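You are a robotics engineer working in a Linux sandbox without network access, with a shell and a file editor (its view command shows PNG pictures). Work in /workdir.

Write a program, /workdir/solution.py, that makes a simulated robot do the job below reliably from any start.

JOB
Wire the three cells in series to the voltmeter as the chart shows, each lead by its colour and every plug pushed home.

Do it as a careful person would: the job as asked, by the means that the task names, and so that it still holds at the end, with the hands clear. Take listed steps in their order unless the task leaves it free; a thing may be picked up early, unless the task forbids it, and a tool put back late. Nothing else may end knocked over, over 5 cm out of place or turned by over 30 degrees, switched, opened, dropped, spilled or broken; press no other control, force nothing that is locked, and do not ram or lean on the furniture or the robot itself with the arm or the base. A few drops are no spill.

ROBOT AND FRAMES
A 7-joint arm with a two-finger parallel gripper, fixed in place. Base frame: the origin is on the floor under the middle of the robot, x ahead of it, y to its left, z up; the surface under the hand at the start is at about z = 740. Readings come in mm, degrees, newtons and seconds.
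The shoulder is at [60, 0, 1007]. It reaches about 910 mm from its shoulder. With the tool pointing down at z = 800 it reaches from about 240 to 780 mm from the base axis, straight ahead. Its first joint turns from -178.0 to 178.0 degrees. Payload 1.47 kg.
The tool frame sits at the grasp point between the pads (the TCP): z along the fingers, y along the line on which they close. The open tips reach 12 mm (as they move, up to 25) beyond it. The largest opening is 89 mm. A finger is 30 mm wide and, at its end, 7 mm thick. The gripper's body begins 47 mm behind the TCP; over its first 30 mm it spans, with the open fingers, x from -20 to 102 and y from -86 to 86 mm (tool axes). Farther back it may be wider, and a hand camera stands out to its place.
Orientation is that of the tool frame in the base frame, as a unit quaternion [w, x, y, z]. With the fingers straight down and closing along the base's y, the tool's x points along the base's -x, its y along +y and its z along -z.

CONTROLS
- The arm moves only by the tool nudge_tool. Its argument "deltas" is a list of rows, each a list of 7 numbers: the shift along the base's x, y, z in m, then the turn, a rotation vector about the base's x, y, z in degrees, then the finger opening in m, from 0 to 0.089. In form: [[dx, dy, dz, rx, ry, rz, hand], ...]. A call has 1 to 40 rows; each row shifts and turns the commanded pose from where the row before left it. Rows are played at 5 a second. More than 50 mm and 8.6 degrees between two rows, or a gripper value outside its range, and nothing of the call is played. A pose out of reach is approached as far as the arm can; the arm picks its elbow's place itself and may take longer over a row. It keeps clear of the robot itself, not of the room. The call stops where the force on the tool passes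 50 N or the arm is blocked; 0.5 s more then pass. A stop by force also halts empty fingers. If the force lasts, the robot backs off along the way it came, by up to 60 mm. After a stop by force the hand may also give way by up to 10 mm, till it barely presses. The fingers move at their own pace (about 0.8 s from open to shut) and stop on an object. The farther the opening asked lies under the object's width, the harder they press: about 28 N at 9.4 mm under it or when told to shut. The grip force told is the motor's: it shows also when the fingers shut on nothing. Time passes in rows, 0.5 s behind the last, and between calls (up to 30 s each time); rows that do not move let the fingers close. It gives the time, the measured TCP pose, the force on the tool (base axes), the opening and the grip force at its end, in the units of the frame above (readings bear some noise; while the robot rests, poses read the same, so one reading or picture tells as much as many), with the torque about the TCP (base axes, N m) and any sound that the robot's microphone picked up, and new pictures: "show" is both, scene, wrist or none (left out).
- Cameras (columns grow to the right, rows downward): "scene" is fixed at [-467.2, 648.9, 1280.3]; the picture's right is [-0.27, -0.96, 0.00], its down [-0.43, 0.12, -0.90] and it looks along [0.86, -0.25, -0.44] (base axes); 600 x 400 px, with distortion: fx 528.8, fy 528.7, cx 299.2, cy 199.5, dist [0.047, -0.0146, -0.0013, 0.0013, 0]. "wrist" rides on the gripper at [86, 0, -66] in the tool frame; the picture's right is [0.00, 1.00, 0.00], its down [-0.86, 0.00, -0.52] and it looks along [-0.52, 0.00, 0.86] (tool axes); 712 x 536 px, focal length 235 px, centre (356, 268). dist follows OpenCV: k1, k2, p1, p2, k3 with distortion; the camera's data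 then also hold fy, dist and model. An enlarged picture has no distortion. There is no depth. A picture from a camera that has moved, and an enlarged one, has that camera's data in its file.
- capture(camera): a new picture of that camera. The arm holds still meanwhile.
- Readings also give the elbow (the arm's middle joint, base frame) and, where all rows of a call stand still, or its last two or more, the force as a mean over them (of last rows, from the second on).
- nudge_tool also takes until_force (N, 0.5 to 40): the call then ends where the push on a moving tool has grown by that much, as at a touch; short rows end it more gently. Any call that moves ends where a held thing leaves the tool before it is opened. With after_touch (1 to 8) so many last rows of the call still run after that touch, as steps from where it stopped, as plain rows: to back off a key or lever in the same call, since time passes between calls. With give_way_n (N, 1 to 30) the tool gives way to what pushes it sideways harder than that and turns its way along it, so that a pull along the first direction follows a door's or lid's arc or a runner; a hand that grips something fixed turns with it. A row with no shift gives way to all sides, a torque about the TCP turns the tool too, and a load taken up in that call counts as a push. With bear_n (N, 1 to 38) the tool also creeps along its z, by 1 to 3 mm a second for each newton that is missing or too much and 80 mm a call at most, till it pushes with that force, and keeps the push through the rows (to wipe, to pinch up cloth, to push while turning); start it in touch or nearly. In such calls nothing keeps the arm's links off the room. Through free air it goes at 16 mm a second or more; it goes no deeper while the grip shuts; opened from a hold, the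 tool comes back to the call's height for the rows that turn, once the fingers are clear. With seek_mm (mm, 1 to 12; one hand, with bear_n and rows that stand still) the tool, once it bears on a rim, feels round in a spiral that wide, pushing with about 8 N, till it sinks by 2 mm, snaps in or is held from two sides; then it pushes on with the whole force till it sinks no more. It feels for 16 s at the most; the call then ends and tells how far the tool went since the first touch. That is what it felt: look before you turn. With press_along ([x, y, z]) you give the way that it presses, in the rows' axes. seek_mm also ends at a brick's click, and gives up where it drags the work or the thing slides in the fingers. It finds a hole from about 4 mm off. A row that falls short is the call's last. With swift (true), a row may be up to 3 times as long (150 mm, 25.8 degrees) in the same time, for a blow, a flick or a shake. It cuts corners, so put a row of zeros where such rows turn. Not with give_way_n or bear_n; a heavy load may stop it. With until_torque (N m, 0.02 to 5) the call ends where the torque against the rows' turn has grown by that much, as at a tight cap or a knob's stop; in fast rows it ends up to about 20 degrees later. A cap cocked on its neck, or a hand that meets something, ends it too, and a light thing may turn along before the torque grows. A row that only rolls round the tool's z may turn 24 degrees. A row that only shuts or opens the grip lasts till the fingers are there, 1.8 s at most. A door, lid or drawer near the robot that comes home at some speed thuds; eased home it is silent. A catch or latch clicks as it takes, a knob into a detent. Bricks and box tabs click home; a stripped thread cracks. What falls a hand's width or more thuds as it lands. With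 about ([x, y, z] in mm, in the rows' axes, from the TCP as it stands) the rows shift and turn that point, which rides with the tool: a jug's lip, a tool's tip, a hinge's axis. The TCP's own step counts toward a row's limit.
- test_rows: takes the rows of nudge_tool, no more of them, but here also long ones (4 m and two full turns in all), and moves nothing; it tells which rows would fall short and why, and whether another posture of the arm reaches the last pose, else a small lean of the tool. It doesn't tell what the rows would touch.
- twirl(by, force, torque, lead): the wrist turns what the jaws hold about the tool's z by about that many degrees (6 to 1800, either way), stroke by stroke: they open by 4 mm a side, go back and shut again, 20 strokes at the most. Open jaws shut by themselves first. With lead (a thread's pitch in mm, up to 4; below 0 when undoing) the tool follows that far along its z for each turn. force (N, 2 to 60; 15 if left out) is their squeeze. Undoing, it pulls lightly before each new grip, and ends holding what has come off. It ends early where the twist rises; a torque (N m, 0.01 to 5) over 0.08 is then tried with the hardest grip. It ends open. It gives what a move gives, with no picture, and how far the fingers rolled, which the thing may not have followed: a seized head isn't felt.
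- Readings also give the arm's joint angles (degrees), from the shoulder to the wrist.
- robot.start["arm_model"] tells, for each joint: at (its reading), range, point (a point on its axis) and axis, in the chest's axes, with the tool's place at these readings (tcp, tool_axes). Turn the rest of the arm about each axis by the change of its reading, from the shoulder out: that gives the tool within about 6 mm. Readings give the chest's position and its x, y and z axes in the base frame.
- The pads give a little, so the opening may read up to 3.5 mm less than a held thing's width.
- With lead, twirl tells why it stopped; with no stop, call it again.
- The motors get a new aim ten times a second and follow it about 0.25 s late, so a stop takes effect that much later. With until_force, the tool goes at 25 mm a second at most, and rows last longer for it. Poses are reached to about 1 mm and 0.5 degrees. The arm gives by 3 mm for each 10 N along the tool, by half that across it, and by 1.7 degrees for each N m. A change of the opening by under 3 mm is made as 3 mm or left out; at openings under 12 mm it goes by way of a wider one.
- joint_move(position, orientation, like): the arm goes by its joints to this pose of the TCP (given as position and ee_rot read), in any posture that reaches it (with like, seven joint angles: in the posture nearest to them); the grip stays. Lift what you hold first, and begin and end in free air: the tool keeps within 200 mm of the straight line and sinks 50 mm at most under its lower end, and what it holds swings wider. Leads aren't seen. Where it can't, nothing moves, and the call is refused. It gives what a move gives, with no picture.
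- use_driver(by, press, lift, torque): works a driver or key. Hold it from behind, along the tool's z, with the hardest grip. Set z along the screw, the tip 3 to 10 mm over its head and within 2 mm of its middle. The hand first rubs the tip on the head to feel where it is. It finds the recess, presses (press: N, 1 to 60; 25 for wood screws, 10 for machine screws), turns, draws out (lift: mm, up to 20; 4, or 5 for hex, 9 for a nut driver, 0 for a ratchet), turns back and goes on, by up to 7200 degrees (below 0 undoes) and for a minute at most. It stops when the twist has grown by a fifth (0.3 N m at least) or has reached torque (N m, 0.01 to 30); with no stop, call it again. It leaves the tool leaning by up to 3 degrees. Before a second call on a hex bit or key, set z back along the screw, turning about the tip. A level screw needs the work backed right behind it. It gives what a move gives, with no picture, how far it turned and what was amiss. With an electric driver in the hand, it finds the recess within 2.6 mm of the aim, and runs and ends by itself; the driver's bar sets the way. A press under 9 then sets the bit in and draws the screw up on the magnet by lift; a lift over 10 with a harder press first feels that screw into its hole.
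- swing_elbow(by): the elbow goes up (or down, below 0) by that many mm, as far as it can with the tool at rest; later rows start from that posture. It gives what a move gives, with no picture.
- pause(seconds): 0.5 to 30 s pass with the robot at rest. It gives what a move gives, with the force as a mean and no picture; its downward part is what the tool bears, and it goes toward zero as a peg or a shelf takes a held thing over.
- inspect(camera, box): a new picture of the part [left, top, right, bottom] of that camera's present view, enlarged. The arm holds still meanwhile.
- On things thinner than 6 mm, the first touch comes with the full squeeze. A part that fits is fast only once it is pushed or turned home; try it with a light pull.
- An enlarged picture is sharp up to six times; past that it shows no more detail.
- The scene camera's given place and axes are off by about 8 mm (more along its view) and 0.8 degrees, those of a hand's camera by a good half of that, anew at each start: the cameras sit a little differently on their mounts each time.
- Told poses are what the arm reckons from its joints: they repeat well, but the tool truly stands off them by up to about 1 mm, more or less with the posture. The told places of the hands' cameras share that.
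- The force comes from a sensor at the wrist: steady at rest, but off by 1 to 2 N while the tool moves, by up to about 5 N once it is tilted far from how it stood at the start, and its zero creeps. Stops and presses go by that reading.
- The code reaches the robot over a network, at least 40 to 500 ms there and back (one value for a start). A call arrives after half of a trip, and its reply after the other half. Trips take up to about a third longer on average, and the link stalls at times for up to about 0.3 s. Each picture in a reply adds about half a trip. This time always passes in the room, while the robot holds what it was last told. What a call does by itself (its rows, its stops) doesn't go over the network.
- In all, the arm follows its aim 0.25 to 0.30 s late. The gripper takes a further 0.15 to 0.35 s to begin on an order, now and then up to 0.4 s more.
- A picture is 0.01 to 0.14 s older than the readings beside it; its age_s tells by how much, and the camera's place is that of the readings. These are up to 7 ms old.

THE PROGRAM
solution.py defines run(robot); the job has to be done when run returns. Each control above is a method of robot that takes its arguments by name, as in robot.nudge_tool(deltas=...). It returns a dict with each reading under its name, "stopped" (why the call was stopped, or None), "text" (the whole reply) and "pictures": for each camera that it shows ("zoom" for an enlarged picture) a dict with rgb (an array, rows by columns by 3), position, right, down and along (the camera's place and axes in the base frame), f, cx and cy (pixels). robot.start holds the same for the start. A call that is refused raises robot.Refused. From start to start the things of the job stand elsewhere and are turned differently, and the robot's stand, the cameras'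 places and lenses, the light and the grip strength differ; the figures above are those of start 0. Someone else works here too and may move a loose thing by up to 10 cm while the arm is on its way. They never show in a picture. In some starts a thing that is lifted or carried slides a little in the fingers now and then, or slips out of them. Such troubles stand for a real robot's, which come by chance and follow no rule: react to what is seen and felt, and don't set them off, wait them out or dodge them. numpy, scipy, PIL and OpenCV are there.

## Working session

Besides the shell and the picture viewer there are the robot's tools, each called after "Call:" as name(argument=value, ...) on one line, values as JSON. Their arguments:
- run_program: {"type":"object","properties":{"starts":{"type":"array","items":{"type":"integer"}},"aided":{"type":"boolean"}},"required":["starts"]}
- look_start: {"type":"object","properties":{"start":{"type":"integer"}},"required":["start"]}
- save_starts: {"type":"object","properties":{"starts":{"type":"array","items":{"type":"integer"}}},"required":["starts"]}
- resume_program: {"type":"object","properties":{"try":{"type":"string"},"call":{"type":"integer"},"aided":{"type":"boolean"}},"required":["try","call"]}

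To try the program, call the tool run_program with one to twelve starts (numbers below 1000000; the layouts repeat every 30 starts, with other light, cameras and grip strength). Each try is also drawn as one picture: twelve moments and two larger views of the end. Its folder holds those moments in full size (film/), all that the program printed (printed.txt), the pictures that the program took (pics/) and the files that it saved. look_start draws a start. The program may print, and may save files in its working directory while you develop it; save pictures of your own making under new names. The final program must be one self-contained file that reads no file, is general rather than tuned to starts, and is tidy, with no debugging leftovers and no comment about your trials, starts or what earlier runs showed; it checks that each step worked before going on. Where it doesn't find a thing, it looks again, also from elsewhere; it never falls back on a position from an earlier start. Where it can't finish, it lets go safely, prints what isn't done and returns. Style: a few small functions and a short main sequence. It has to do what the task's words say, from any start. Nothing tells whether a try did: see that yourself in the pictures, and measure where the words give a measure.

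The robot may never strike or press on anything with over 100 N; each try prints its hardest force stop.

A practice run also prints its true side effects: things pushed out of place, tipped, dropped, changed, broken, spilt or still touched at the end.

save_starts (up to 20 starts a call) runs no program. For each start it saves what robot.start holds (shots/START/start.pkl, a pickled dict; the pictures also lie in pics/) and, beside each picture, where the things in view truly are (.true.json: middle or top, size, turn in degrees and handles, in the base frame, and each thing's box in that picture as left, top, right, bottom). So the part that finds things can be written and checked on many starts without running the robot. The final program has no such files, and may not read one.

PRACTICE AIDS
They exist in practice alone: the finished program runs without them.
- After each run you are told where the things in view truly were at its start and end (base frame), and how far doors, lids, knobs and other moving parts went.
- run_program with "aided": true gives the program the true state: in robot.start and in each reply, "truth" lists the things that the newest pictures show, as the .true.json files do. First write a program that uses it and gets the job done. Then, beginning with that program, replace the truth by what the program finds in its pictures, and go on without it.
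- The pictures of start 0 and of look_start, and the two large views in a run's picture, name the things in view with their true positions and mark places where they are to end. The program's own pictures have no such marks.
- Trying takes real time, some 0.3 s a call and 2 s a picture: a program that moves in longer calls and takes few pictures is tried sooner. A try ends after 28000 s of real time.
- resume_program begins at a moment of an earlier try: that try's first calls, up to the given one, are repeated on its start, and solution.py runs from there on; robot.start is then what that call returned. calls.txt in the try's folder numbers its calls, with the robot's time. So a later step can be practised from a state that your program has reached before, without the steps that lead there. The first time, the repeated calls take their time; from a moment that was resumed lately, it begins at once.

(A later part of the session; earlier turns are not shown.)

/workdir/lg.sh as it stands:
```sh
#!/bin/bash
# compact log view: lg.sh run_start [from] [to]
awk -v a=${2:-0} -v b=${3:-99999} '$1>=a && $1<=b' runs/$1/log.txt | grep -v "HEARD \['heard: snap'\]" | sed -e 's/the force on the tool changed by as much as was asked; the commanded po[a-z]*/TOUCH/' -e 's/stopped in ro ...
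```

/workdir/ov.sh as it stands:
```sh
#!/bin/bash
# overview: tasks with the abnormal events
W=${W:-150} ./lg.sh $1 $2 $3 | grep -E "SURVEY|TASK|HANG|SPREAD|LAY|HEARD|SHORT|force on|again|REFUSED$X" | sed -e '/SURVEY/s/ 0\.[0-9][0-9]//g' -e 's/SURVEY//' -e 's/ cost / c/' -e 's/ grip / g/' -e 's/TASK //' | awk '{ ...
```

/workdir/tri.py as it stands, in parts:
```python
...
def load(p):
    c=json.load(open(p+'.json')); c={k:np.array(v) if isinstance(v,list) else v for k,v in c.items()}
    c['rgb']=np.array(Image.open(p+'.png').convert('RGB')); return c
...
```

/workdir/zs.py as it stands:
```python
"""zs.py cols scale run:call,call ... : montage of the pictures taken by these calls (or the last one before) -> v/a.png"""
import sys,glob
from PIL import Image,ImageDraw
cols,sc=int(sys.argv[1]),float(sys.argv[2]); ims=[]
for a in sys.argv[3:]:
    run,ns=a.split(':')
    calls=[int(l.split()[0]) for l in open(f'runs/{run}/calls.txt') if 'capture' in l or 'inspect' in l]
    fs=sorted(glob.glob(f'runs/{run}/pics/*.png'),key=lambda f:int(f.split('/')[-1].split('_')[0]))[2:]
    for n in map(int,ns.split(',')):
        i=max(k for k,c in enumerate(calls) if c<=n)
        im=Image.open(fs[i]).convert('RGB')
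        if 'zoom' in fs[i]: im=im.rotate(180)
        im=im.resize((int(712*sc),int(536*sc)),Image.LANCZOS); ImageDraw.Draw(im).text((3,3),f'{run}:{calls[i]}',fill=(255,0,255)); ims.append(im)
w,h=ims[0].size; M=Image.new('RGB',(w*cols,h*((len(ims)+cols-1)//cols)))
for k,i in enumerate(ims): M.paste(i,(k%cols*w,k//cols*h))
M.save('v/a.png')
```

Call:
run_program(starts=[44,90,91,92,93,94,95,96,97,98,99,100])

```text
start 44: the program ran to its end; ended at 1065 s after 365 calls; force stops 0; side effects: none; picture: runs/028_start44/film.png
truly, at the start (base frame, mm): yellow test lead middle [472.0, 275.0, 744.0]; yellow banana plug middle [453.0, 374.0, 747.0], turned -26.0 degrees; yellow banana plug middle [561.0, 321.0, 747.0], turned -26.0 degrees; blue test lead middle [237.0, 457.0, 743.0]; blue banana plug middle [261.0, 555.0, 747.0], turned -50.0 degrees; blue banana plug middle [338.0, 463.0, 747.0], turned -50.0 degrees; red test lead middle [429.0, 360.0, 743.0]; red banana plug middle [442.0, 460.0, 747.0], turned -44.0 degrees; red banana plug middle [528.0, 376.0, 747.0], turned -44.0 degrees; black test lead middle [421.0, 369.0, 744.0]; black banana plug middle [339.0, 714.0, 747.0], turned -48.0 degrees; black banana plug middle [782.0, 225.0, 747.0], turned -48.0 degrees
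truly, at the end (base frame, mm): yellow test lead middle [359.0, 482.0, 762.0]; yellow banana plug middle [380.0, 568.0, 786.0], turned -45.0 degrees; yellow banana plug middle [441.0, 507.0, 786.0], turned -45.0 degrees; blue test lead middle [455.0, 383.0, 765.0]; blue banana plug middle [479.0, 469.0, 786.0], turned -45.0 degrees; blue banana plug middle [540.0, 408.0, 786.0], turned -45.0 degrees; red test lead middle [558.0, 282.0, 763.0]; red banana plug middle [578.0, 370.0, 786.0], turned -45.0 degrees; red banana plug middle [649.0, 299.0, 786.0], turned -45.0 degrees; black test lead middle [348.0, 315.0, 747.0]; black banana plug middle [342.0, 606.0, 786.0], turned -45.0 degrees; black banana plug middle [688.0, 260.0, 786.0], turned -45.0 degrees
rounds 15 0.0 -0.2 0.0 -0.2 0.0 0.0 0.0 0.0
All eight plugs are home.

start 90: the program ran to its end; ended at 690 s after 259 calls; force stops 0; side effects: none; picture: runs/028_start90/film.png
truly, at the start (base frame, mm): yellow test lead middle [314.0, 209.0, 743.0]; yellow banana plug middle [346.0, 304.0, 747.0], turned -55.0 degrees; yellow banana plug middle [414.0, 205.0, 747.0], turned -55.0 degrees; blue test lead middle [273.0, 392.0, 743.0]; blue banana plug middle [245.0, 488.0, 747.0], turned -20.0 degrees; blue banana plug middle [357.0, 446.0, 747.0], turned -20.0 degrees; red test lead middle [381.0, 344.0, 743.0]; red banana plug middle [414.0, 438.0, 747.0], turned -56.0 degrees; red banana plug middle [482.0, 339.0, 747.0], turned -56.0 degrees; black test lead middle [300.0, 319.0, 742.0]; black banana plug middle [188.0, 657.0, 747.0], turned -50.0 degrees; black banana plug middle [616.0, 154.0, 747.0], turned -50.0 degrees
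truly, at the end (base frame, mm): yellow test lead middle [249.0, 520.0, 763.0]; yellow banana plug middle [274.0, 604.0, 786.0], turned -45.0 degrees; yellow banana plug middle [335.0, 543.0, 786.0], turned -45.0 degrees; blue test lead middle [349.0, 419.0, 763.0]; blue banana plug middle [373.0, 505.0, 786.0], turned -45.0 degrees; blue banana plug middle [434.0, 444.0, 786.0], turned -45.0 degrees; red test lead middle [453.0, 315.0, 765.0]; red banana plug middle [472.0, 406.0, 786.0], turned -45.0 degrees; red banana plug middle [543.0, 334.0, 786.0], turned -45.0 degrees; black test lead middle [295.0, 334.0, 751.0]; black banana plug middle [236.0, 642.0, 786.0], turned -45.0 degrees; black banana plug middle [582.0, 296.0, 786.0], turned -45.0 degrees
rounds 9 0.2 0.0 -0.0 0.0 -0.0 0.1 0.1 0.0
All eight plugs are home.

start 91: the program ran to its end; ended at 689 s after 256 calls; force stops 0; side effects: none; picture: runs/028_start91/film.png
truly, at the start (base frame, mm): yellow test lead middle [453.0, 289.0, 744.0]; yellow banana plug middle [472.0, 388.0, 747.0], turned -46.0 degrees; yellow banana plug middle [552.0, 301.0, 747.0], turned -47.0 degrees; blue test lead middle [228.0, 487.0, 743.0]; blue banana plug middle [273.0, 575.0, 747.0], turned -65.0 degrees; blue banana plug middle [328.0, 470.0, 747.0], turned -64.0 degrees; red test lead middle [485.0, 274.0, 743.0]; red banana plug middle [503.0, 373.0, 747.0], turned -47.0 degrees; red banana plug middle [585.0, 286.0, 747.0], turned -46.0 degrees; black test lead middle [398.0, 297.0, 742.0]; black banana plug middle [253.0, 615.0, 747.0], turned -44.0 degrees; black banana plug middle [730.0, 161.0, 747.0], turned -46.0 degrees
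truly, at the end (base frame, mm): yellow test lead middle [357.0, 483.0, 762.0]; yellow banana plug middle [380.0, 568.0, 786.0], turned -45.0 degrees; yellow banana plug middle [441.0, 507.0, 786.0], turned -45.0 degrees; blue test lead middle [454.0, 385.0, 764.0]; blue banana plug middle [479.0, 469.0, 786.0], turned -45.0 degrees; blue banana plug middle [540.0, 408.0, 786.0], turned -45.0 degrees; red test lead middle [558.0, 282.0, 764.0]; red banana plug middle [578.0, 370.0, 786.0], turned -45.0 degrees; red banana plug middle [649.0, 299.0, 786.0], turned -45.0 degrees; black test lead middle [396.0, 307.0, 751.0]; black banana plug middle [342.0, 606.0, 786.0], turned -45.0 degrees; black banana plug middle [688.0, 260.0, 786.0], turned -45.0 degrees; wiring chart middle [719.0, 570.0, 873.0], turned -42.0 degrees
rounds 9 0.2 0.0 -0.2 0.0 0.5 0.5 0.2 0.0
All eight plugs are home.

start 92: the program ran to its end; ended at 742 s after 291 calls; force stops 0; side effects: none; picture: runs/028_start92/film.png
truly, at the start (base frame, mm): yellow test lead middle [505.0, 128.0, 744.0]; yellow banana plug middle [495.0, 228.0, 747.0], turned -31.0 degrees; yellow banana plug middle [598.0, 167.0, 747.0], turned -31.0 degrees; blue test lead middle [413.0, 354.0, 744.0]; blue banana plug middle [401.0, 452.0, 747.0], turned -32.0 degrees; blue banana plug middle [510.0, 393.0, 747.0], turned -33.0 degrees; red test lead middle [438.0, 297.0, 746.0]; red banana plug middle [418.0, 395.0, 748.0], turned -25.0 degrees; red banana plug middle [527.0, 345.0, 747.0], turned -26.0 degrees; black test lead middle [440.0, 290.0, 742.0]; black banana plug middle [353.0, 636.0, 747.0], turned -54.0 degrees; black banana plug middle [745.0, 106.0, 747.0],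 turned -53.0 degrees
truly, at the end (base frame, mm): yellow test lead middle [392.0, 448.0, 761.0]; yellow banana plug middle [415.0, 533.0, 786.0], turned -45.0 degrees; yellow banana plug middle [476.0, 472.0, 786.0], turned -45.0 degrees; blue test lead middle [490.0, 348.0, 766.0]; blue banana plug middle [514.0, 434.0, 786.0], turned -45.0 degrees; blue banana plug middle [575.0, 373.0, 786.0], turned -45.0 degrees; red test lead middle [594.0, 243.0, 766.0]; red banana plug middle [613.0, 335.0, 786.0], turned -45.0 degrees; red banana plug middle [685.0, 263.0, 786.0], turned -45.0 degrees; black test lead middle [432.0, 273.0, 751.0]; black banana plug middle [377.0, 571.0, 786.0], turned -45.0 degrees; black banana plug middle [723.0, 225.0, 786.0], turned -45.0 degrees; wiring chart middle [723.0, 553.0, 873.0], turned -40.0 degrees
rounds 10 -0.0 -0.2 0.2 0.3 0.1 0.0 0.2 -0.2
All eight plugs are home.

start 93: the program ran to its end; ended at 1099 s after 393 calls; force stops 0; side effects: none; picture: runs/028_start93/film.png
truly, at the start (base frame, mm): yellow test lead middle [524.0, 95.0, 743.0]; yellow banana plug middle [488.0, 189.0, 747.0], turned -16.0 degrees; yellow banana plug middle [604.0, 157.0, 747.0], turned -16.0 degrees; blue test lead middle [286.0, 275.0, 744.0]; blue banana plug middle [286.0, 375.0, 747.0], turned -37.0 degrees; blue banana plug middle [382.0, 303.0, 747.0], turned -37.0 degrees; red test lead middle [369.0, 282.0, 743.0]; red banana plug middle [424.0, 367.0, 747.0], turned -69.0 degrees; red banana plug middle [466.0, 254.0, 747.0], turned -70.0 degrees; black test lead middle [433.0, 328.0, 742.0]; black banana plug middle [244.0, 631.0, 747.0], turned -36.0 degrees; black banana plug middle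 [778.0, 243.0, 747.0], turned -36.0 degrees
truly, at the end (base frame, mm): yellow test lead middle [322.0, 447.0, 763.0]; yellow banana plug middle [345.0, 533.0, 786.0], turned -45.0 degrees; yellow banana plug middle [405.0, 472.0, 786.0], turned -45.0 degrees; blue test lead middle [421.0, 347.0, 764.0]; blue banana plug middle [444.0, 434.0, 786.0], turned -45.0 degrees; blue banana plug middle [505.0, 373.0, 786.0], turned -45.0 degrees; red test lead middle [520.0, 249.0, 764.0]; red banana plug middle [543.0, 335.0, 786.0], turned -45.0 degrees; red banana plug middle [614.0, 263.0, 786.0], turned 13.0 degrees; black test lead middle [409.0, 314.0, 751.0]; black banana plug middle [306.0, 571.0, 786.0], turned -45.0 degrees; black banana plug middle [652.0, 225.0, 786.0], turned -45.0 degrees
rounds 13 0.0 -0.5 0.2 0.2 0.5 0.2 0.0 0.0
All eight plugs are home.

start 94: the program ran to its end; ended at 689 s after 257 calls; force stops 0; side effects: none; picture: runs/028_start94/film.png
truly, at the start (base frame, mm): yellow test lead middle [454.0, 168.0, 743.0]; yellow banana plug middle [465.0, 268.0, 747.0], turned -43.0 degrees; yellow banana plug middle [553.0, 186.0, 747.0], turned -43.0 degrees; blue test lead middle [313.0, 347.0, 743.0]; blue banana plug middle [328.0, 446.0, 747.0], turned -45.0 degrees; blue banana plug middle [413.0, 361.0, 747.0], turned -46.0 degrees; red test lead middle [448.0, 339.0, 743.0]; red banana plug middle [456.0, 432.0, 747.0], turned -37.0 degrees; red banana plug middle [552.0, 360.0, 747.0], turned -37.0 degrees; black test lead middle [471.0, 227.0, 742.0]; black banana plug middle [274.0, 523.0, 747.0], turned -31.0 degrees; black banana plug middle [822.0, 154.0, 747.0], turned -34.0 degrees
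truly, at the end (base frame, mm): yellow test lead middle [355.0, 485.0, 763.0]; yellow banana plug middle [380.0, 568.0, 786.0], turned -45.0 degrees; yellow banana plug middle [441.0, 507.0, 786.0], turned -45.0 degrees; blue test lead middle [455.0, 383.0, 765.0]; blue banana plug middle [479.0, 469.0, 786.0], turned -45.0 degrees; blue banana plug middle [540.0, 408.0, 786.0], turned -45.0 degrees; red test lead middle [553.0, 289.0, 764.0]; red banana plug middle [578.0, 370.0, 786.0], turned -45.0 degrees; red banana plug middle [650.0, 299.0, 786.0], turned -45.0 degrees; black test lead middle [426.0, 275.0, 751.0]; black banana plug middle [342.0, 606.0, 786.0], turned -45.0 degrees; black banana plug middle [688.0, 260.0, 786.0], turned -45.0 degrees; wiring chart middle [703.0, 600.0, 873.0], turned -47.0 degrees
rounds 9 0.2 0.0 0.1 -0.1 -0.1 -0.0 0.1 0.0
All eight plugs are home.

start 95: the program ran to its end; ended at 828 s after 305 calls; force stops 0; side effects: none; picture: runs/028_start95/film.png
truly, at the start (base frame, mm): yellow test lead middle [510.0, 271.0, 745.0]; yellow banana plug middle [564.0, 355.0, 747.0], turned -71.0 degrees; yellow banana plug middle [607.0, 243.0, 747.0], turned -69.0 degrees; blue test lead middle [174.0, 541.0, 743.0]; blue banana plug middle [229.0, 625.0, 747.0], turned -68.0 degrees; blue banana plug middle [270.0, 516.0, 747.0], turned -69.0 degrees; red test lead middle [417.0, 378.0, 743.0]; red banana plug middle [432.0, 477.0, 747.0], turned -45.0 degrees; red banana plug middle [517.0, 392.0, 747.0], turned -45.0 degrees; black test lead middle [406.0, 389.0, 744.0]; black banana plug middle [282.0, 739.0, 747.0], turned -32.0 degrees; black banana plug middle [734.0, 278.0, 747.0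], turned -39.0 degrees
truly, at the end (base frame, mm): yellow test lead middle [322.0, 518.0, 763.0]; yellow banana plug middle [345.0, 603.0, 786.0], turned -45.0 degrees; yellow banana plug middle [405.0, 543.0, 786.0], turned -45.0 degrees; blue test lead middle [420.0, 419.0, 764.0]; blue banana plug middle [444.0, 505.0, 786.0], turned -45.0 degrees; blue banana plug middle [504.0, 444.0, 786.0], turned -45.0 degrees; red test lead middle [523.0, 317.0, 763.0]; red banana plug middle [543.0, 405.0, 786.0], turned -45.0 degrees; red banana plug middle [614.0, 334.0, 786.0], turned -45.0 degrees; black test lead middle [375.0, 345.0, 751.0]; black banana plug middle [306.0, 642.0, 786.0], turned -45.0 degrees; black banana plug middle [652.0, 296.0, 786.0], turned -45.0 degrees; wiring chart middle [643.0, 621.0, 873.0], turned -44.0 degrees
rounds 11 0.2 0.2 0.0 -0.0 -0.2 -0.2 0.4 0.2
All eight plugs are home.

start 96: the program ran to its end; ended at 875 s after 295 calls; force stops 0; side effects: none; picture: runs/028_start96/film.png
truly, at the start (base frame, mm): yellow test lead middle [591.0, 80.0, 744.0]; yellow banana plug middle [557.0, 174.0, 747.0], turned -19.0 degrees; yellow banana plug middle [673.0, 140.0, 747.0], turned -17.0 degrees; blue test lead middle [244.0, 369.0, 746.0]; blue banana plug middle [262.0, 467.0, 747.0], turned -48.0 degrees; blue banana plug middle [346.0, 381.0, 747.0], turned -48.0 degrees; red test lead middle [349.0, 350.0, 743.0]; red banana plug middle [413.0, 427.0, 747.0], turned -76.0 degrees; red banana plug middle [442.0, 310.0, 747.0], turned -76.0 degrees; black test lead middle [417.0, 256.0, 742.0]; black banana plug middle [231.0, 559.0, 747.0], turned -36.0 degrees; black banana plug middle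 [760.0, 164.0, 747.0], turned -37.0 degrees
truly, at the end (base frame, mm): yellow test lead middle [356.0, 413.0, 762.0]; yellow banana plug middle [380.0, 497.0, 786.0], turned -45.0 degrees; yellow banana plug middle [441.0, 437.0, 786.0], turned -45.0 degrees; blue test lead middle [455.0, 312.0, 765.0]; blue banana plug middle [479.0, 398.0, 786.0], turned -45.0 degrees; blue banana plug middle [540.0, 338.0, 786.0], turned -45.0 degrees; red test lead middle [561.0, 209.0, 763.0]; red banana plug middle [578.0, 299.0, 786.0], turned -45.0 degrees; red banana plug middle [650.0, 228.0, 786.0], turned -45.0 degrees; black test lead middle [403.0, 262.0, 751.0]; black banana plug middle [342.0, 536.0, 786.0], turned -45.0 degrees; black banana plug middle [688.0, 190.0, 786.0], turned -44.0 degrees
rounds 11 -0.2 -0.5 0.0 0.2 0.0 0.0 0.0 -0.2
All eight plugs are home.

start 97: the program ran to its end; ended at 700 s after 258 calls; force stops 0; side effects: none; picture: runs/028_start97/film.png
truly, at the start (base frame, mm): yellow test lead middle [447.0, 179.0, 743.0]; yellow banana plug middle [411.0, 274.0, 747.0], turned -17.0 degrees; yellow banana plug middle [526.0, 240.0, 747.0], turned -15.0 degrees; blue test lead middle [241.0, 532.0, 743.0]; blue banana plug middle [268.0, 629.0, 747.0], turned -53.0 degrees; blue banana plug middle [341.0, 534.0, 747.0], turned -53.0 degrees; red test lead middle [390.0, 378.0, 743.0]; red banana plug middle [448.0, 460.0, 747.0], turned -72.0 degrees; red banana plug middle [486.0, 346.0, 747.0], turned -72.0 degrees; black test lead middle [321.0, 306.0, 736.0]; black banana plug middle [231.0, 658.0, 747.0], turned -52.0 degrees; black banana plug middle [633.0, 135.0, 747.0], turned -56.0 degrees
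truly, at the end (base frame, mm): yellow test lead middle [321.0, 520.0, 762.0]; yellow banana plug middle [345.0, 604.0, 786.0], turned -45.0 degrees; yellow banana plug middle [405.0, 543.0, 786.0], turned -45.0 degrees; blue test lead middle [418.0, 420.0, 765.0]; blue banana plug middle [444.0, 504.0, 786.0], turned -45.0 degrees; blue banana plug middle [504.0, 444.0, 786.0], turned -45.0 degrees; red test lead middle [524.0, 315.0, 765.0]; red banana plug middle [543.0, 406.0, 786.0], turned -45.0 degrees; red banana plug middle [614.0, 334.0, 786.0], turned -45.0 degrees; black test lead middle [338.0, 330.0, 747.0]; black banana plug middle [306.0, 642.0, 786.0], turned -45.0 degrees; black banana plug middle [652.0, 296.0, 786.0], turned -45.0 degrees
rounds 9 0.0 0.0 0.0 0.0 0.0 0.0 0.0 -0.2
All eight plugs are home.

start 98: the program ran to its end; ended at 827 s after 293 calls; force stops 0; side effects: none; picture: runs/028_start98/film.png
truly, at the start (base frame, mm): yellow test lead middle [510.0, 69.0, 743.0]; yellow banana plug middle [479.0, 165.0, 747.0], turned -18.0 degrees; yellow banana plug middle [593.0, 127.0, 747.0], turned -18.0 degrees; blue test lead middle [192.0, 334.0, 743.0]; blue banana plug middle [230.0, 427.0, 747.0], turned -58.0 degrees; blue banana plug middle [293.0, 325.0, 747.0], turned -58.0 degrees; red test lead middle [275.0, 312.0, 743.0]; red banana plug middle [340.0, 388.0, 747.0], turned -77.0 degrees; red banana plug middle [367.0, 271.0, 747.0], turned -77.0 degrees; black test lead middle [492.0, 229.0, 743.0]; black banana plug middle [281.0, 490.0, 747.0], turned -41.0 degrees; black banana plug middle [780.0, 59.0, 747.0], turned -41.0 degrees; wiring chart middle [656.0, 476.0, 873.0], turned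 -44.0 degrees
truly, at the end (base frame, mm): yellow test lead middle [320.0, 378.0, 763.0]; yellow banana plug middle [345.0, 462.0, 786.0], turned -45.0 degrees; yellow banana plug middle [405.0, 401.0, 786.0], turned -45.0 degrees; blue test lead middle [419.0, 277.0, 766.0]; blue banana plug middle [444.0, 363.0, 786.0], turned -45.0 degrees; blue banana plug middle [504.0, 302.0, 786.0], turned -45.0 degrees; red test lead middle [523.0, 176.0, 762.0]; red banana plug middle [543.0, 264.0, 786.0], turned -45.0 degrees; red banana plug middle [614.0, 193.0, 786.0], turned -45.0 degrees; black test lead middle [412.0, 257.0, 752.0]; black banana plug middle [306.0, 500.0, 786.0], turned -45.0 degrees; black banana plug middle [652.0, 154.0, 786.0], turned -45.0 degrees; wiring chart middle [656.0, 476.0, 873.0], turned -44.0 degrees
rounds 10 0.0 -0.2 0.0 0.2 0.0 -0.2 0.2 0.0
All eight plugs are home.

start 99: the program ran to its end; ended at 780 s after 274 calls; force stops 0; side effects: none; picture: runs/028_start99/film.png
truly, at the start (base frame, mm): yellow test lead middle [421.0, 189.0, 743.0]; yellow banana plug middle [486.0, 266.0, 747.0], turned -77.0 degrees; yellow banana plug middle [513.0, 149.0, 747.0], turned -77.0 degrees; blue test lead middle [151.0, 532.0, 743.0]; blue banana plug middle [185.0, 635.0, 747.0], turned -60.0 degrees; blue banana plug middle [244.0, 531.0, 747.0], turned -60.0 degrees; red test lead middle [268.0, 294.0, 744.0]; red banana plug middle [324.0, 379.0, 747.0], turned -70.0 degrees; red banana plug middle [364.0, 266.0, 747.0], turned -70.0 degrees; black test lead middle [280.0, 265.0, 743.0]; black banana plug middle [119.0, 583.0, 747.0], turned -41.0 degrees; black banana plug middle [620.0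, 153.0, 747.0], turned -41.0 degrees
truly, at the end (base frame, mm): yellow test lead middle [250.0, 449.0, 762.0]; yellow banana plug middle [274.0, 533.0, 786.0], turned -45.0 degrees; yellow banana plug middle [335.0, 472.0, 786.0], turned -45.0 degrees; blue test lead middle [356.0, 339.0, 767.0]; blue banana plug middle [373.0, 434.0, 786.0], turned -45.0 degrees; blue banana plug middle [434.0, 373.0, 786.0], turned -45.0 degrees; red test lead middle [453.0, 246.0, 763.0]; red banana plug middle [472.0, 335.0, 786.0], turned -45.0 degrees; red banana plug middle [543.0, 263.0, 786.0], turned -45.0 degrees; black test lead middle [315.0, 319.0, 751.0]; black banana plug middle [236.0, 571.0, 786.0], turned -45.0 degrees; black banana plug middle [582.0, 225.0, 786.0], turned -45.0 degrees; wiring chart middle [614.0, 566.0, 873.0], turned -46.0 degrees
rounds 10 0.1 0.1 -0.3 -0.3 0.0 0.1 0.1 -0.2
All eight plugs are home.

start 100: the program ran to its end; ended at 765 s after 257 calls; force stops 0; side effects: none; picture: runs/028_start100/film.png
truly, at the start (base frame, mm): yellow test lead middle [400.0, 199.0, 743.0]; yellow banana plug middle [462.0, 278.0, 747.0], turned -75.0 degrees; yellow banana plug middle [494.0, 162.0, 747.0], turned -75.0 degrees; blue test lead middle [262.0, 369.0, 744.0]; blue banana plug middle [271.0, 469.0, 747.0], turned -42.0 degrees; blue banana plug middle [360.0, 388.0, 747.0], turned -42.0 degrees; red test lead middle [274.0, 320.0, 743.0]; red banana plug middle [316.0, 411.0, 747.0], turned -61.0 degrees; red banana plug middle [375.0, 306.0, 747.0], turned -61.0 degrees; black test lead middle [251.0, 290.0, 742.0]; black banana plug middle [92.0, 608.0, 747.0], turned -41.0 degrees; black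 banana plug middle [587.0, 171.0, 747.0], turned -41.0 degrees; wiring chart middle [545.0, 642.0, 873.0], turned -43.0 degrees
truly, at the end (base frame, mm): yellow test lead middle [251.0, 447.0, 763.0]; yellow banana plug middle [274.0, 533.0, 786.0], turned -45.0 degrees; yellow banana plug middle [335.0, 472.0, 786.0], turned -45.0 degrees; blue test lead middle [347.0, 349.0, 765.0]; blue banana plug middle [373.0, 434.0, 786.0], turned -45.0 degrees; blue banana plug middle [434.0, 373.0, 786.0], turned -45.0 degrees; red test lead middle [453.0, 246.0, 763.0]; red banana plug middle [472.0, 335.0, 786.0], turned -45.0 degrees; red banana plug middle [543.0, 263.0, 786.0], turned -45.0 degrees; black test lead middle [271.0, 283.0, 750.0]; black banana plug middle [236.0, 571.0, 786.0], turned -45.0 degrees; black banana plug middle [582.0, 225.0, 786.0], turned -45.0 degrees
rounds 9 0.1 0.0 0.0 -0.1 0.4 0.4 0.1 -0.1
All eight plugs are home.
```

```bash
cd /workdir; ./ov.sh 028_start44 | cut -c1-130 | tail -32; echo; ./ov.sh 028_start93 | cut -c1-130; python3 t_st.py 028 | tail -13
```

```text
98  blue [99. -113.] side -1 -> Zn3 seat c0.72 g0.47
105  SPREAD 194 1
111  LAY [280. -107. 30.5] 9.55
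121  2 7 bla(-64,58,14) bla(569,23,-30) blu(190,-88,-7) blu(277,-89,14) yel(552,-89,-2) yel(644,-88,12)
121  blue [277. -89.] side 1 -> Zn3 seat c0.26 g0.02
128  SPREAD 194 1
147  2 5 bla(-64,58,14) bla(569,23,-30) blu(184,-94,16) yel(552,-89,-2) yel(644,-88,13)
147  blue [184. -94.] side 1 -> Cu2 seat c0.86 g0.18
172  2 4 bla(-64,58,14) bla(569,23,-31) yel(552,-89,-2) yel(644,-88,12)
172  yellow [644. -88.] side 1 -> Zn2 seat c0.13 g0.00
179  SPREAD 54 -1
199  2 3 bla(-64,58,13) bla(569,23,-30) yel(52,-78,-3)
199  yellow [52. -78.] side -1 -> Cu1 seat c0.14 g0.10
210  LAY [60. -157. 30.5] 0.00
220  2 3 bla(-64,58,15) bla(569,23,-30) yel(59,-140,19)
220  yellow [59. -140.] side -1 -> Cu1 seat c0.48 g0.41
245  2 2 bla(-64,58,14) bla(569,23,-31)
245  black [-64. 58.] cord side -1 -> Zn1 lay c5.53 g0.53
251  LAY [-40. -140. 29.] -10.47
261  2 2 bla(-40,-32,-5) bla(569,23,-30)
261  black [-40. -32.] side -1 -> Zn1 seat c0.04 g0.00
286  2 1 bla(569,23,-31)
286  black [569. 23.] cord side -1 -> COM lay c7.23 g2.23
292  LAY [-140. -240. 29.] -49.20
302  2 2 bla(184,-113,-52)
302  black [184. -113.] cord side -1 -> COM lay c5.71 g0.70
308  LAY [400. -240. 29.] -67.36
318  2 1 bla(358,-138,36)
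318  black [358. -138.] cord side 1 -> COM lay c5.16 g0.16
324  LAY [440. -240. 29.] 15.50
334  2 1 bla(425,-191,25)
334  black [425. -191.] side 1 -> COM seat c0.34 g0.13

38  6 27 bla(-82,-11,8) bla(569,91,7) blu(122,-163,9) blu(241,-145,8) red(230,-72,-24) red(335,-121,-24) yel(
38  yellow [507. -94.] side 1 -> Zn2 lay c-5.74 g0.10
46  SPREAD 555 1
48  LAY [645. -107. 30.5] 0.00
67  5 19 bla(-83,-11,9) bla(569,91,7) blu(129,-165,7) blu(247,-148,8) red(230,-72,-24) red(338,-122,-25) yel
67  red [230. -72.] side -1 -> Cu3 seat c0.33 g0.22
74  SPREAD 435 1
106  6 22 bla(-81,-11,8) bla(568,91,8) blu(122,-162,15) blu(236,-136,13) red(450,-85,7) yel(548,-88,-12) yel(
106  red [450. -85.] side 1 -> V+ seat c0.85 g0.76
120  LAY [420. -157. 30.5] 0.00
139  5 17 bla(-82,-12,9) bla(568,91,8) blu(129,-165,14) blu(242,-138,12) red(423,-142,-25) yel(553,-88,-11) y
139  red [423. -142.] side 1 -> V+ seat c0.68 g0.56
164  2 7 bla(-81,-11,8) bla(568,91,8) blu(129,-164,13) blu(242,-137,12) yel(551,-89,-12) yel(649,-91,3)
164  blue [242. -137.] side 1 -> Zn3 seat c0.72 g0.36
172  SPREAD 194 1
177  LAY [280. -157. 30.5] 8.38
193  4 12 bla(-82,-11,8) bla(567,91,10) blu(190,-95,-2) blu(281,-141,11) yel(553,-89,-12) yel(648,-91,3)
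193  blue [281. -141.] side 1 -> Zn3 seat c0.67 g0.28
200  SPREAD 194 1
219  2 5 bla(-81,-11,8) bla(567,91,8) blu(194,-102,1) yel(551,-89,-11) yel(648,-90,3)
219  blue [194. -102.] side -1 -> Cu2 seat c1.58 g1.29
253  2 4 bla(-81,-11,8) bla(567,91,10) yel(551,-89,-11) yel(648,-91,3)
253  yellow [648. -91.] side 1 -> Zn2 seat c0.18 g0.07
260  SPREAD 54 -1
280  2 3 bla(-82,-11,8) bla(568,91,8) yel(47,-75,-4)
280  yellow [47. -75.] side -1 -> Cu1 seat c0.29 g0.22
305  2 2 bla(-82,-11,8) bla(568,91,9)
305  black [-82. -11.] cord side -1 -> Zn1 lay c5.16 g0.16
311  LAY [-20. -140. 29.] 8.07
321  2 2 bla(-25,-88,2) bla(568,91,9)
321  black [-25. -88.] side -1 -> Zn1 seat c0.14 g0.07
346  2 1 bla(568,91,7)
346  black [568. 91.] cord side 1 -> COM lay c5.64 g0.64
352  LAY [500. -190. 29.] -1.53
362  2 1 bla(519,-67,1)
362  black [519. -67.] side 1 -> COM seat c0.07 g0.00
depths of first pokes [ 0  0  0  1  0  0  1  0  0  1  0  1  1  0  0  1  1 18 51 20  0] from -8
028_start100 o22 o22 o22 o22 o22 o22 o22 o22 ok v -27.2
028_start44 o22 o22 nne o22 o22 o22 nne o22 o22 o22 ok v -26.7
028_start90 o22 o22 o22 o22 o22 o22 o22 o22 ok v -28.0
028_start91 o22 o22 o22 o22 o22 o22 o22 o22 ok v -26.8
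028_start92 o22 o22 o22 o22 o32 mss o22 o22 ok v -26.4
028_start93 o22 nne o22 nne o22 mss o22 o22 o22 o22 ok v -26.2
028_start94 o22 o22 o22 o22 o22 o22 o22 o22 ok v -26.8
028_start95 o22 o22 mss o22 o22 o22 o22 o22 ok v -26.7
028_start96 o22 o22 o22 o22 o32 o22 o22 nne o22 ok v -24.9
028_start97 o22 o22 o22 o22 o22 o22 o22 o22 ok v -26.6
028_start98 o22 o22 nne o22 o22 mss o32 o22 o22 ok v -26.4
028_start99 o22 o22 o22 o22 o22 o22 o22 o22 ok v -26.2
```

View /workdir/runs/028_start93/film.png

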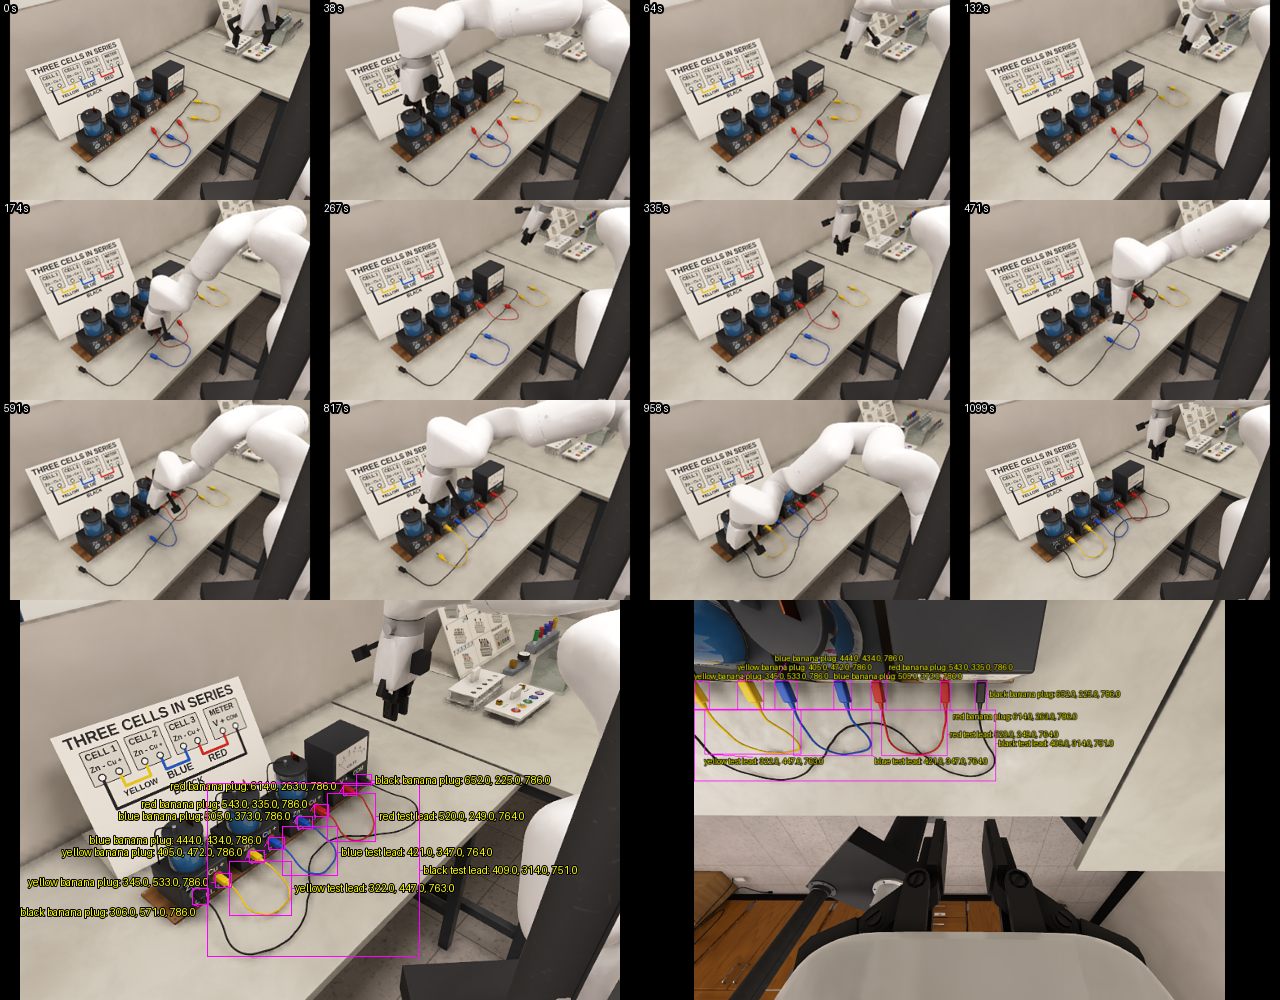

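```bash
cd /workdir; for s in 44 93 96 98; do echo == $s; W=150 ./lg.sh 028_start$s | grep -E "held|poke|left the tool|hole" | grep -B2 -A0 -E "held.*(fit 0\.[0-4]|p -1[1-9]|p -[2-9][0-9]|p [7-9]\.|p [1-9][0-9]|fill -?[0-7] )" | cut -c1-110; done; W=250 ./lg.sh 028_start93 | grep SURVEY | head -5
```

```text
== 44
 87 264s hole V+ 0.28 0.13 0.82
 89 268s poke [-0. -9.7 0.4] [0.4 -4.5 0.5]
111 356s held blue edge 1.1 pin 5.3 fill 74 fit 0.85 p 11.1 reach 0.0 y 1.0 z 5.6 true None None o 13.90 J [60
--
188 610s hole Zn2 0.30 0.00 0.75
190 614s poke [0. -10.2 0.6] [0.5 -3.6 -2.1]
210 660s held yellow edge -1.8 pin 1.1 fill 61 fit 0.32 p -7.2 reach 0.0 y -0.4 z -2.2 true None None o 13.90 
== 93
 83 233s hole Cu3 -0.17 -1.09 0.88
 85 238s poke [-0.1 -9.4 0.2] [-0.6 -5.7 1.6]
120 310s held red edge -2.5 pin 5.5 fill 55 fit 0.85 p 7.8 reach 0.0 y 0.4 z 1.9 true None None o 14.40 J [33 
--
153 388s hole V+ -0.49 -0.90 0.80
155 393s poke [-1.7 -7.7 0.4] [0.3 -8.1 2.3]
177 478s held blue edge -1.9 pin 5.3 fill 60 fit 0.85 p 7.2 reach 0.0 y 0.9 z 2.3 true None None o 13.90 J [36
== 96
216 669s hole Zn1 0.62 0.80 0.74
218 674s poke [-0.3 -9.3 0.8] [-0.1 -2.5 -0.2]
254 774s held black edge -1.5 pin 5.6 fill 63 fit 0.84 p 9.2 reach 0.0 y 0.3 z 3.1 true None None o 14.10 J [1
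== 98
 88 260s hole V+ 0.63 -0.10 0.81
 90 264s poke [-0.1 -11.2 0.9] [-0.5 -4.6 1.5]
112 351s held blue edge -1.7 pin 5.9 fill 62 fit 0.85 p 10.8 reach 0.0 y 0.3 z 3.2 true None None o 14.00 J [-
 38 60s SURVEY 6 27 bla(-82,-11,8) 0.74 bla(569,91,7) 0.69 blu(122,-163,9) 0.68 blu(241,-145,8) 0.69 red(230,-72,-24) 0.66 red(335,-121,-24) 0.66 yel(398,-152,30) 0.68 yel(507,-94,28) 0.68
 67 157s SURVEY 5 19 bla(-83,-11,9) 0.74 bla(569,91,7) 0.67 blu(129,-165,7) 0.55 blu(247,-148,8) 0.59 red(230,-72,-24) 0.65 red(338,-122,-25) 0.57 yel(552,-89,-12) 0.66 yel(649,-91,3) 0.67
106 284s SURVEY 6 22 bla(-81,-11,8) 0.74 bla(568,91,8) 0.69 blu(122,-162,15) 0.69 blu(236,-136,13) 0.68 red(450,-85,7) 0.65 yel(548,-88,-12) 0.68 yel(648,-90,3) 0.67
139 357s SURVEY 5 17 bla(-82,-12,9) 0.74 bla(568,91,8) 0.69 blu(129,-165,14) 0.56 blu(242,-138,12) 0.60 red(423,-142,-25) 0.56 yel(553,-88,-11) 0.66 yel(649,-91,3) 0.68
164 419s SURVEY 2 7 bla(-81,-11,8) 0.73 bla(568,91,8) 0.68 blu(129,-164,13) 0.56 blu(242,-137,12) 0.61 yel(551,-89,-12) 0.62 yel(649,-91,3) 0.67
```

```bash
cd /workdir; python3 - <<'E'
import glob,re,numpy as np
out=[]
for f in sorted(glob.glob('runs/02[378]_*/log.txt')):
    L=[l for l in open(f) if 'SURVEY' in l]
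    n=[int(l.split()[3]) for l in L]; fits=np.array([float(x) for l in L for x in re.findall(r'\) (\d\.\d\d)',l)])
    hov=[float(l.split()[3]) for l in open(f) if ' hover ' in l]
    hol=[float(l.split()[-1]) for l in open(f) if ' hole ' in l]
    out.append((np.median(fits),f[5:-8],round(np.mean(n),1),fits.min(),min(hov),min(hol)))
for o in sorted(out)[:10]+sorted(out)[-2:]: print(*o)
E
python3 zs.py 2 1 028_start93:23,26,29,32
```

```text
0.66 023_start53 2.0 0.57 0.86 0.74
0.67 023_start65 2.2 0.58 0.82 0.75
0.67 027_start87 2.0 0.59 0.87 0.74
0.67 028_start92 2.3 0.62 0.83 0.75
0.68 028_start93 3.2 0.55 0.8 0.76
0.69 023_start52 2.3 0.55 0.85 0.74
0.69 028_start90 2.0 0.55 0.82 0.76
0.695 028_start44 2.0 0.58 0.78 0.75
0.7 027_start58 2.0 0.59 0.82 0.73
0.7 027_start61 2.0 0.6 0.86 0.74
0.76 028_start91 2.0 0.66 0.88 0.74
0.76 028_start94 2.0 0.71 0.86 0.73
```

View /workdir/v/a.png

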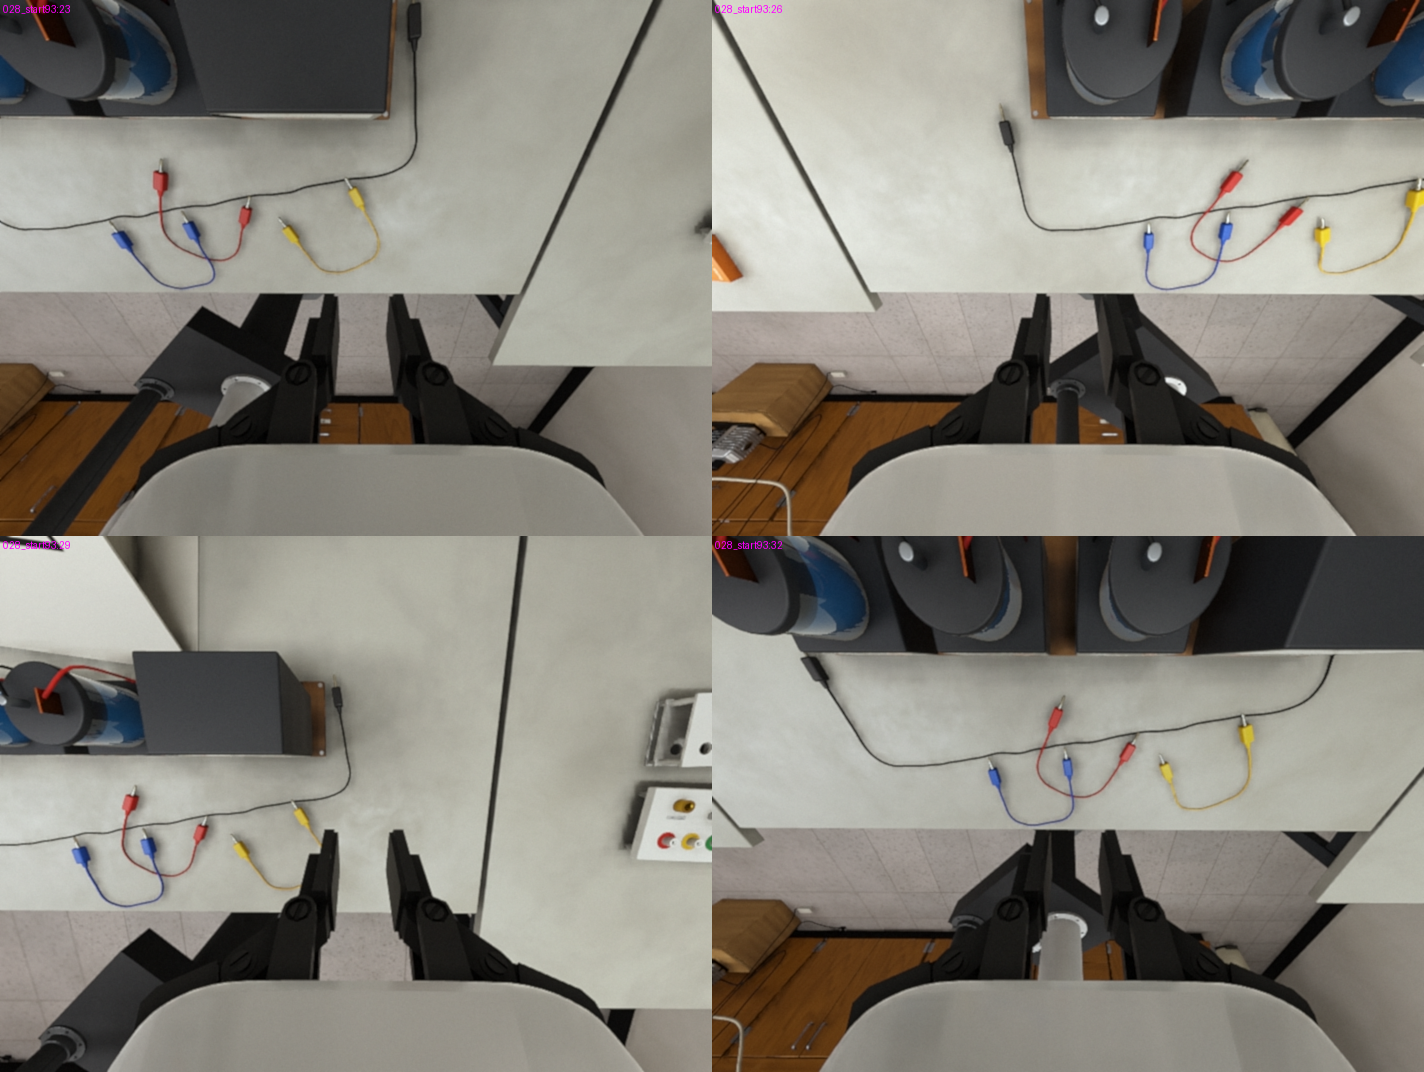

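```bash
cd /workdir; python3 - <<'E'
import pickle,glob,json,numpy as np
from PIL import Image,ImageDraw
M=Image.new('RGB',(6*270,5*200))
for s in range(30):
    st=pickle.load(open(f'shots/{s}/start.pkl','rb')); rgb=st['pictures']['scene']['rgb']
    import cv2
    im=Image.fromarray(rgb).crop((0,30,340,282)).resize((270,200),Image.LANCZOS); ImageDraw.Draw(im).text((3,3),str(s),fill=(255,0,255))
    M.paste(im,(s%6*270,s//6*200))
M.save('v/a.png')
E
```

```text
(no output)
```

View /workdir/v/a.png

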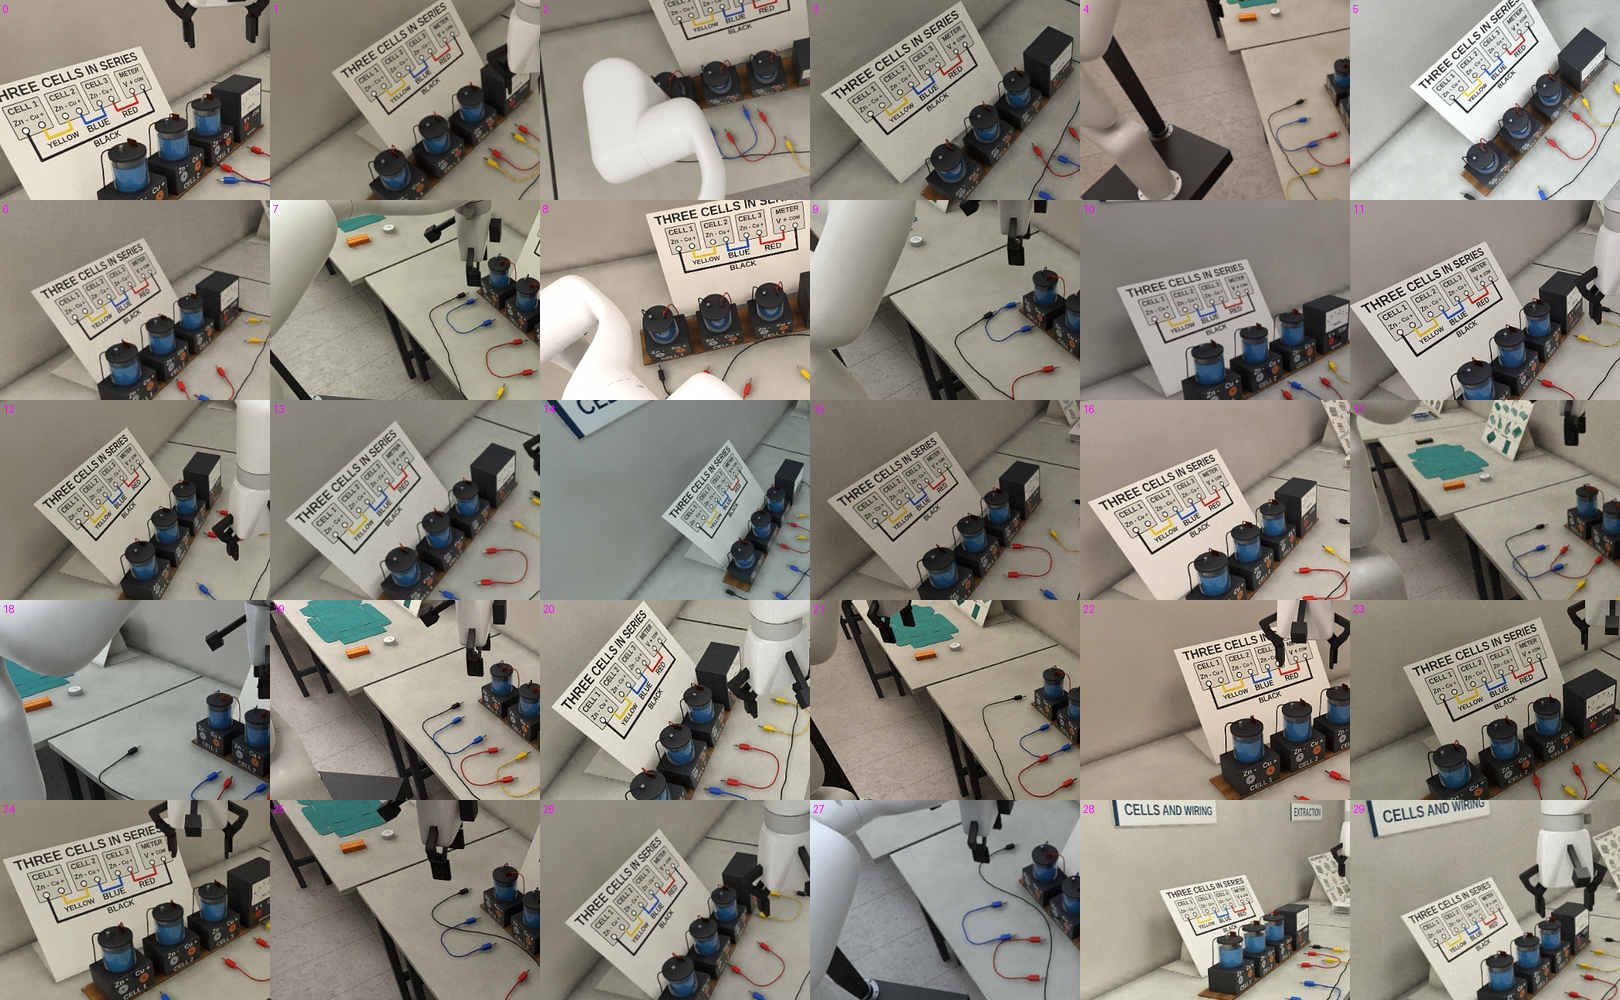

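```bash
cd /workdir; python3 - <<'E'
import pickle,glob,json,numpy as np
from PIL import Image,ImageDraw
M=Image.new('RGB',(5*300,2*300))
for i,s in enumerate((4,7,9,17,18,19,21,25,27)):
    st=pickle.load(open(f'shots/{s}/start.pkl','rb')); rgb=st['pictures']['scene']['rgb']
    im=Image.fromarray(rgb).crop((300,0,600,300)); ImageDraw.Draw(im).text((3,3),str(s),fill=(255,0,255))
    M.paste(im,(i%5*300,i//5*300))
M.save('v/a.png')
E
```

```text
(no output)
```

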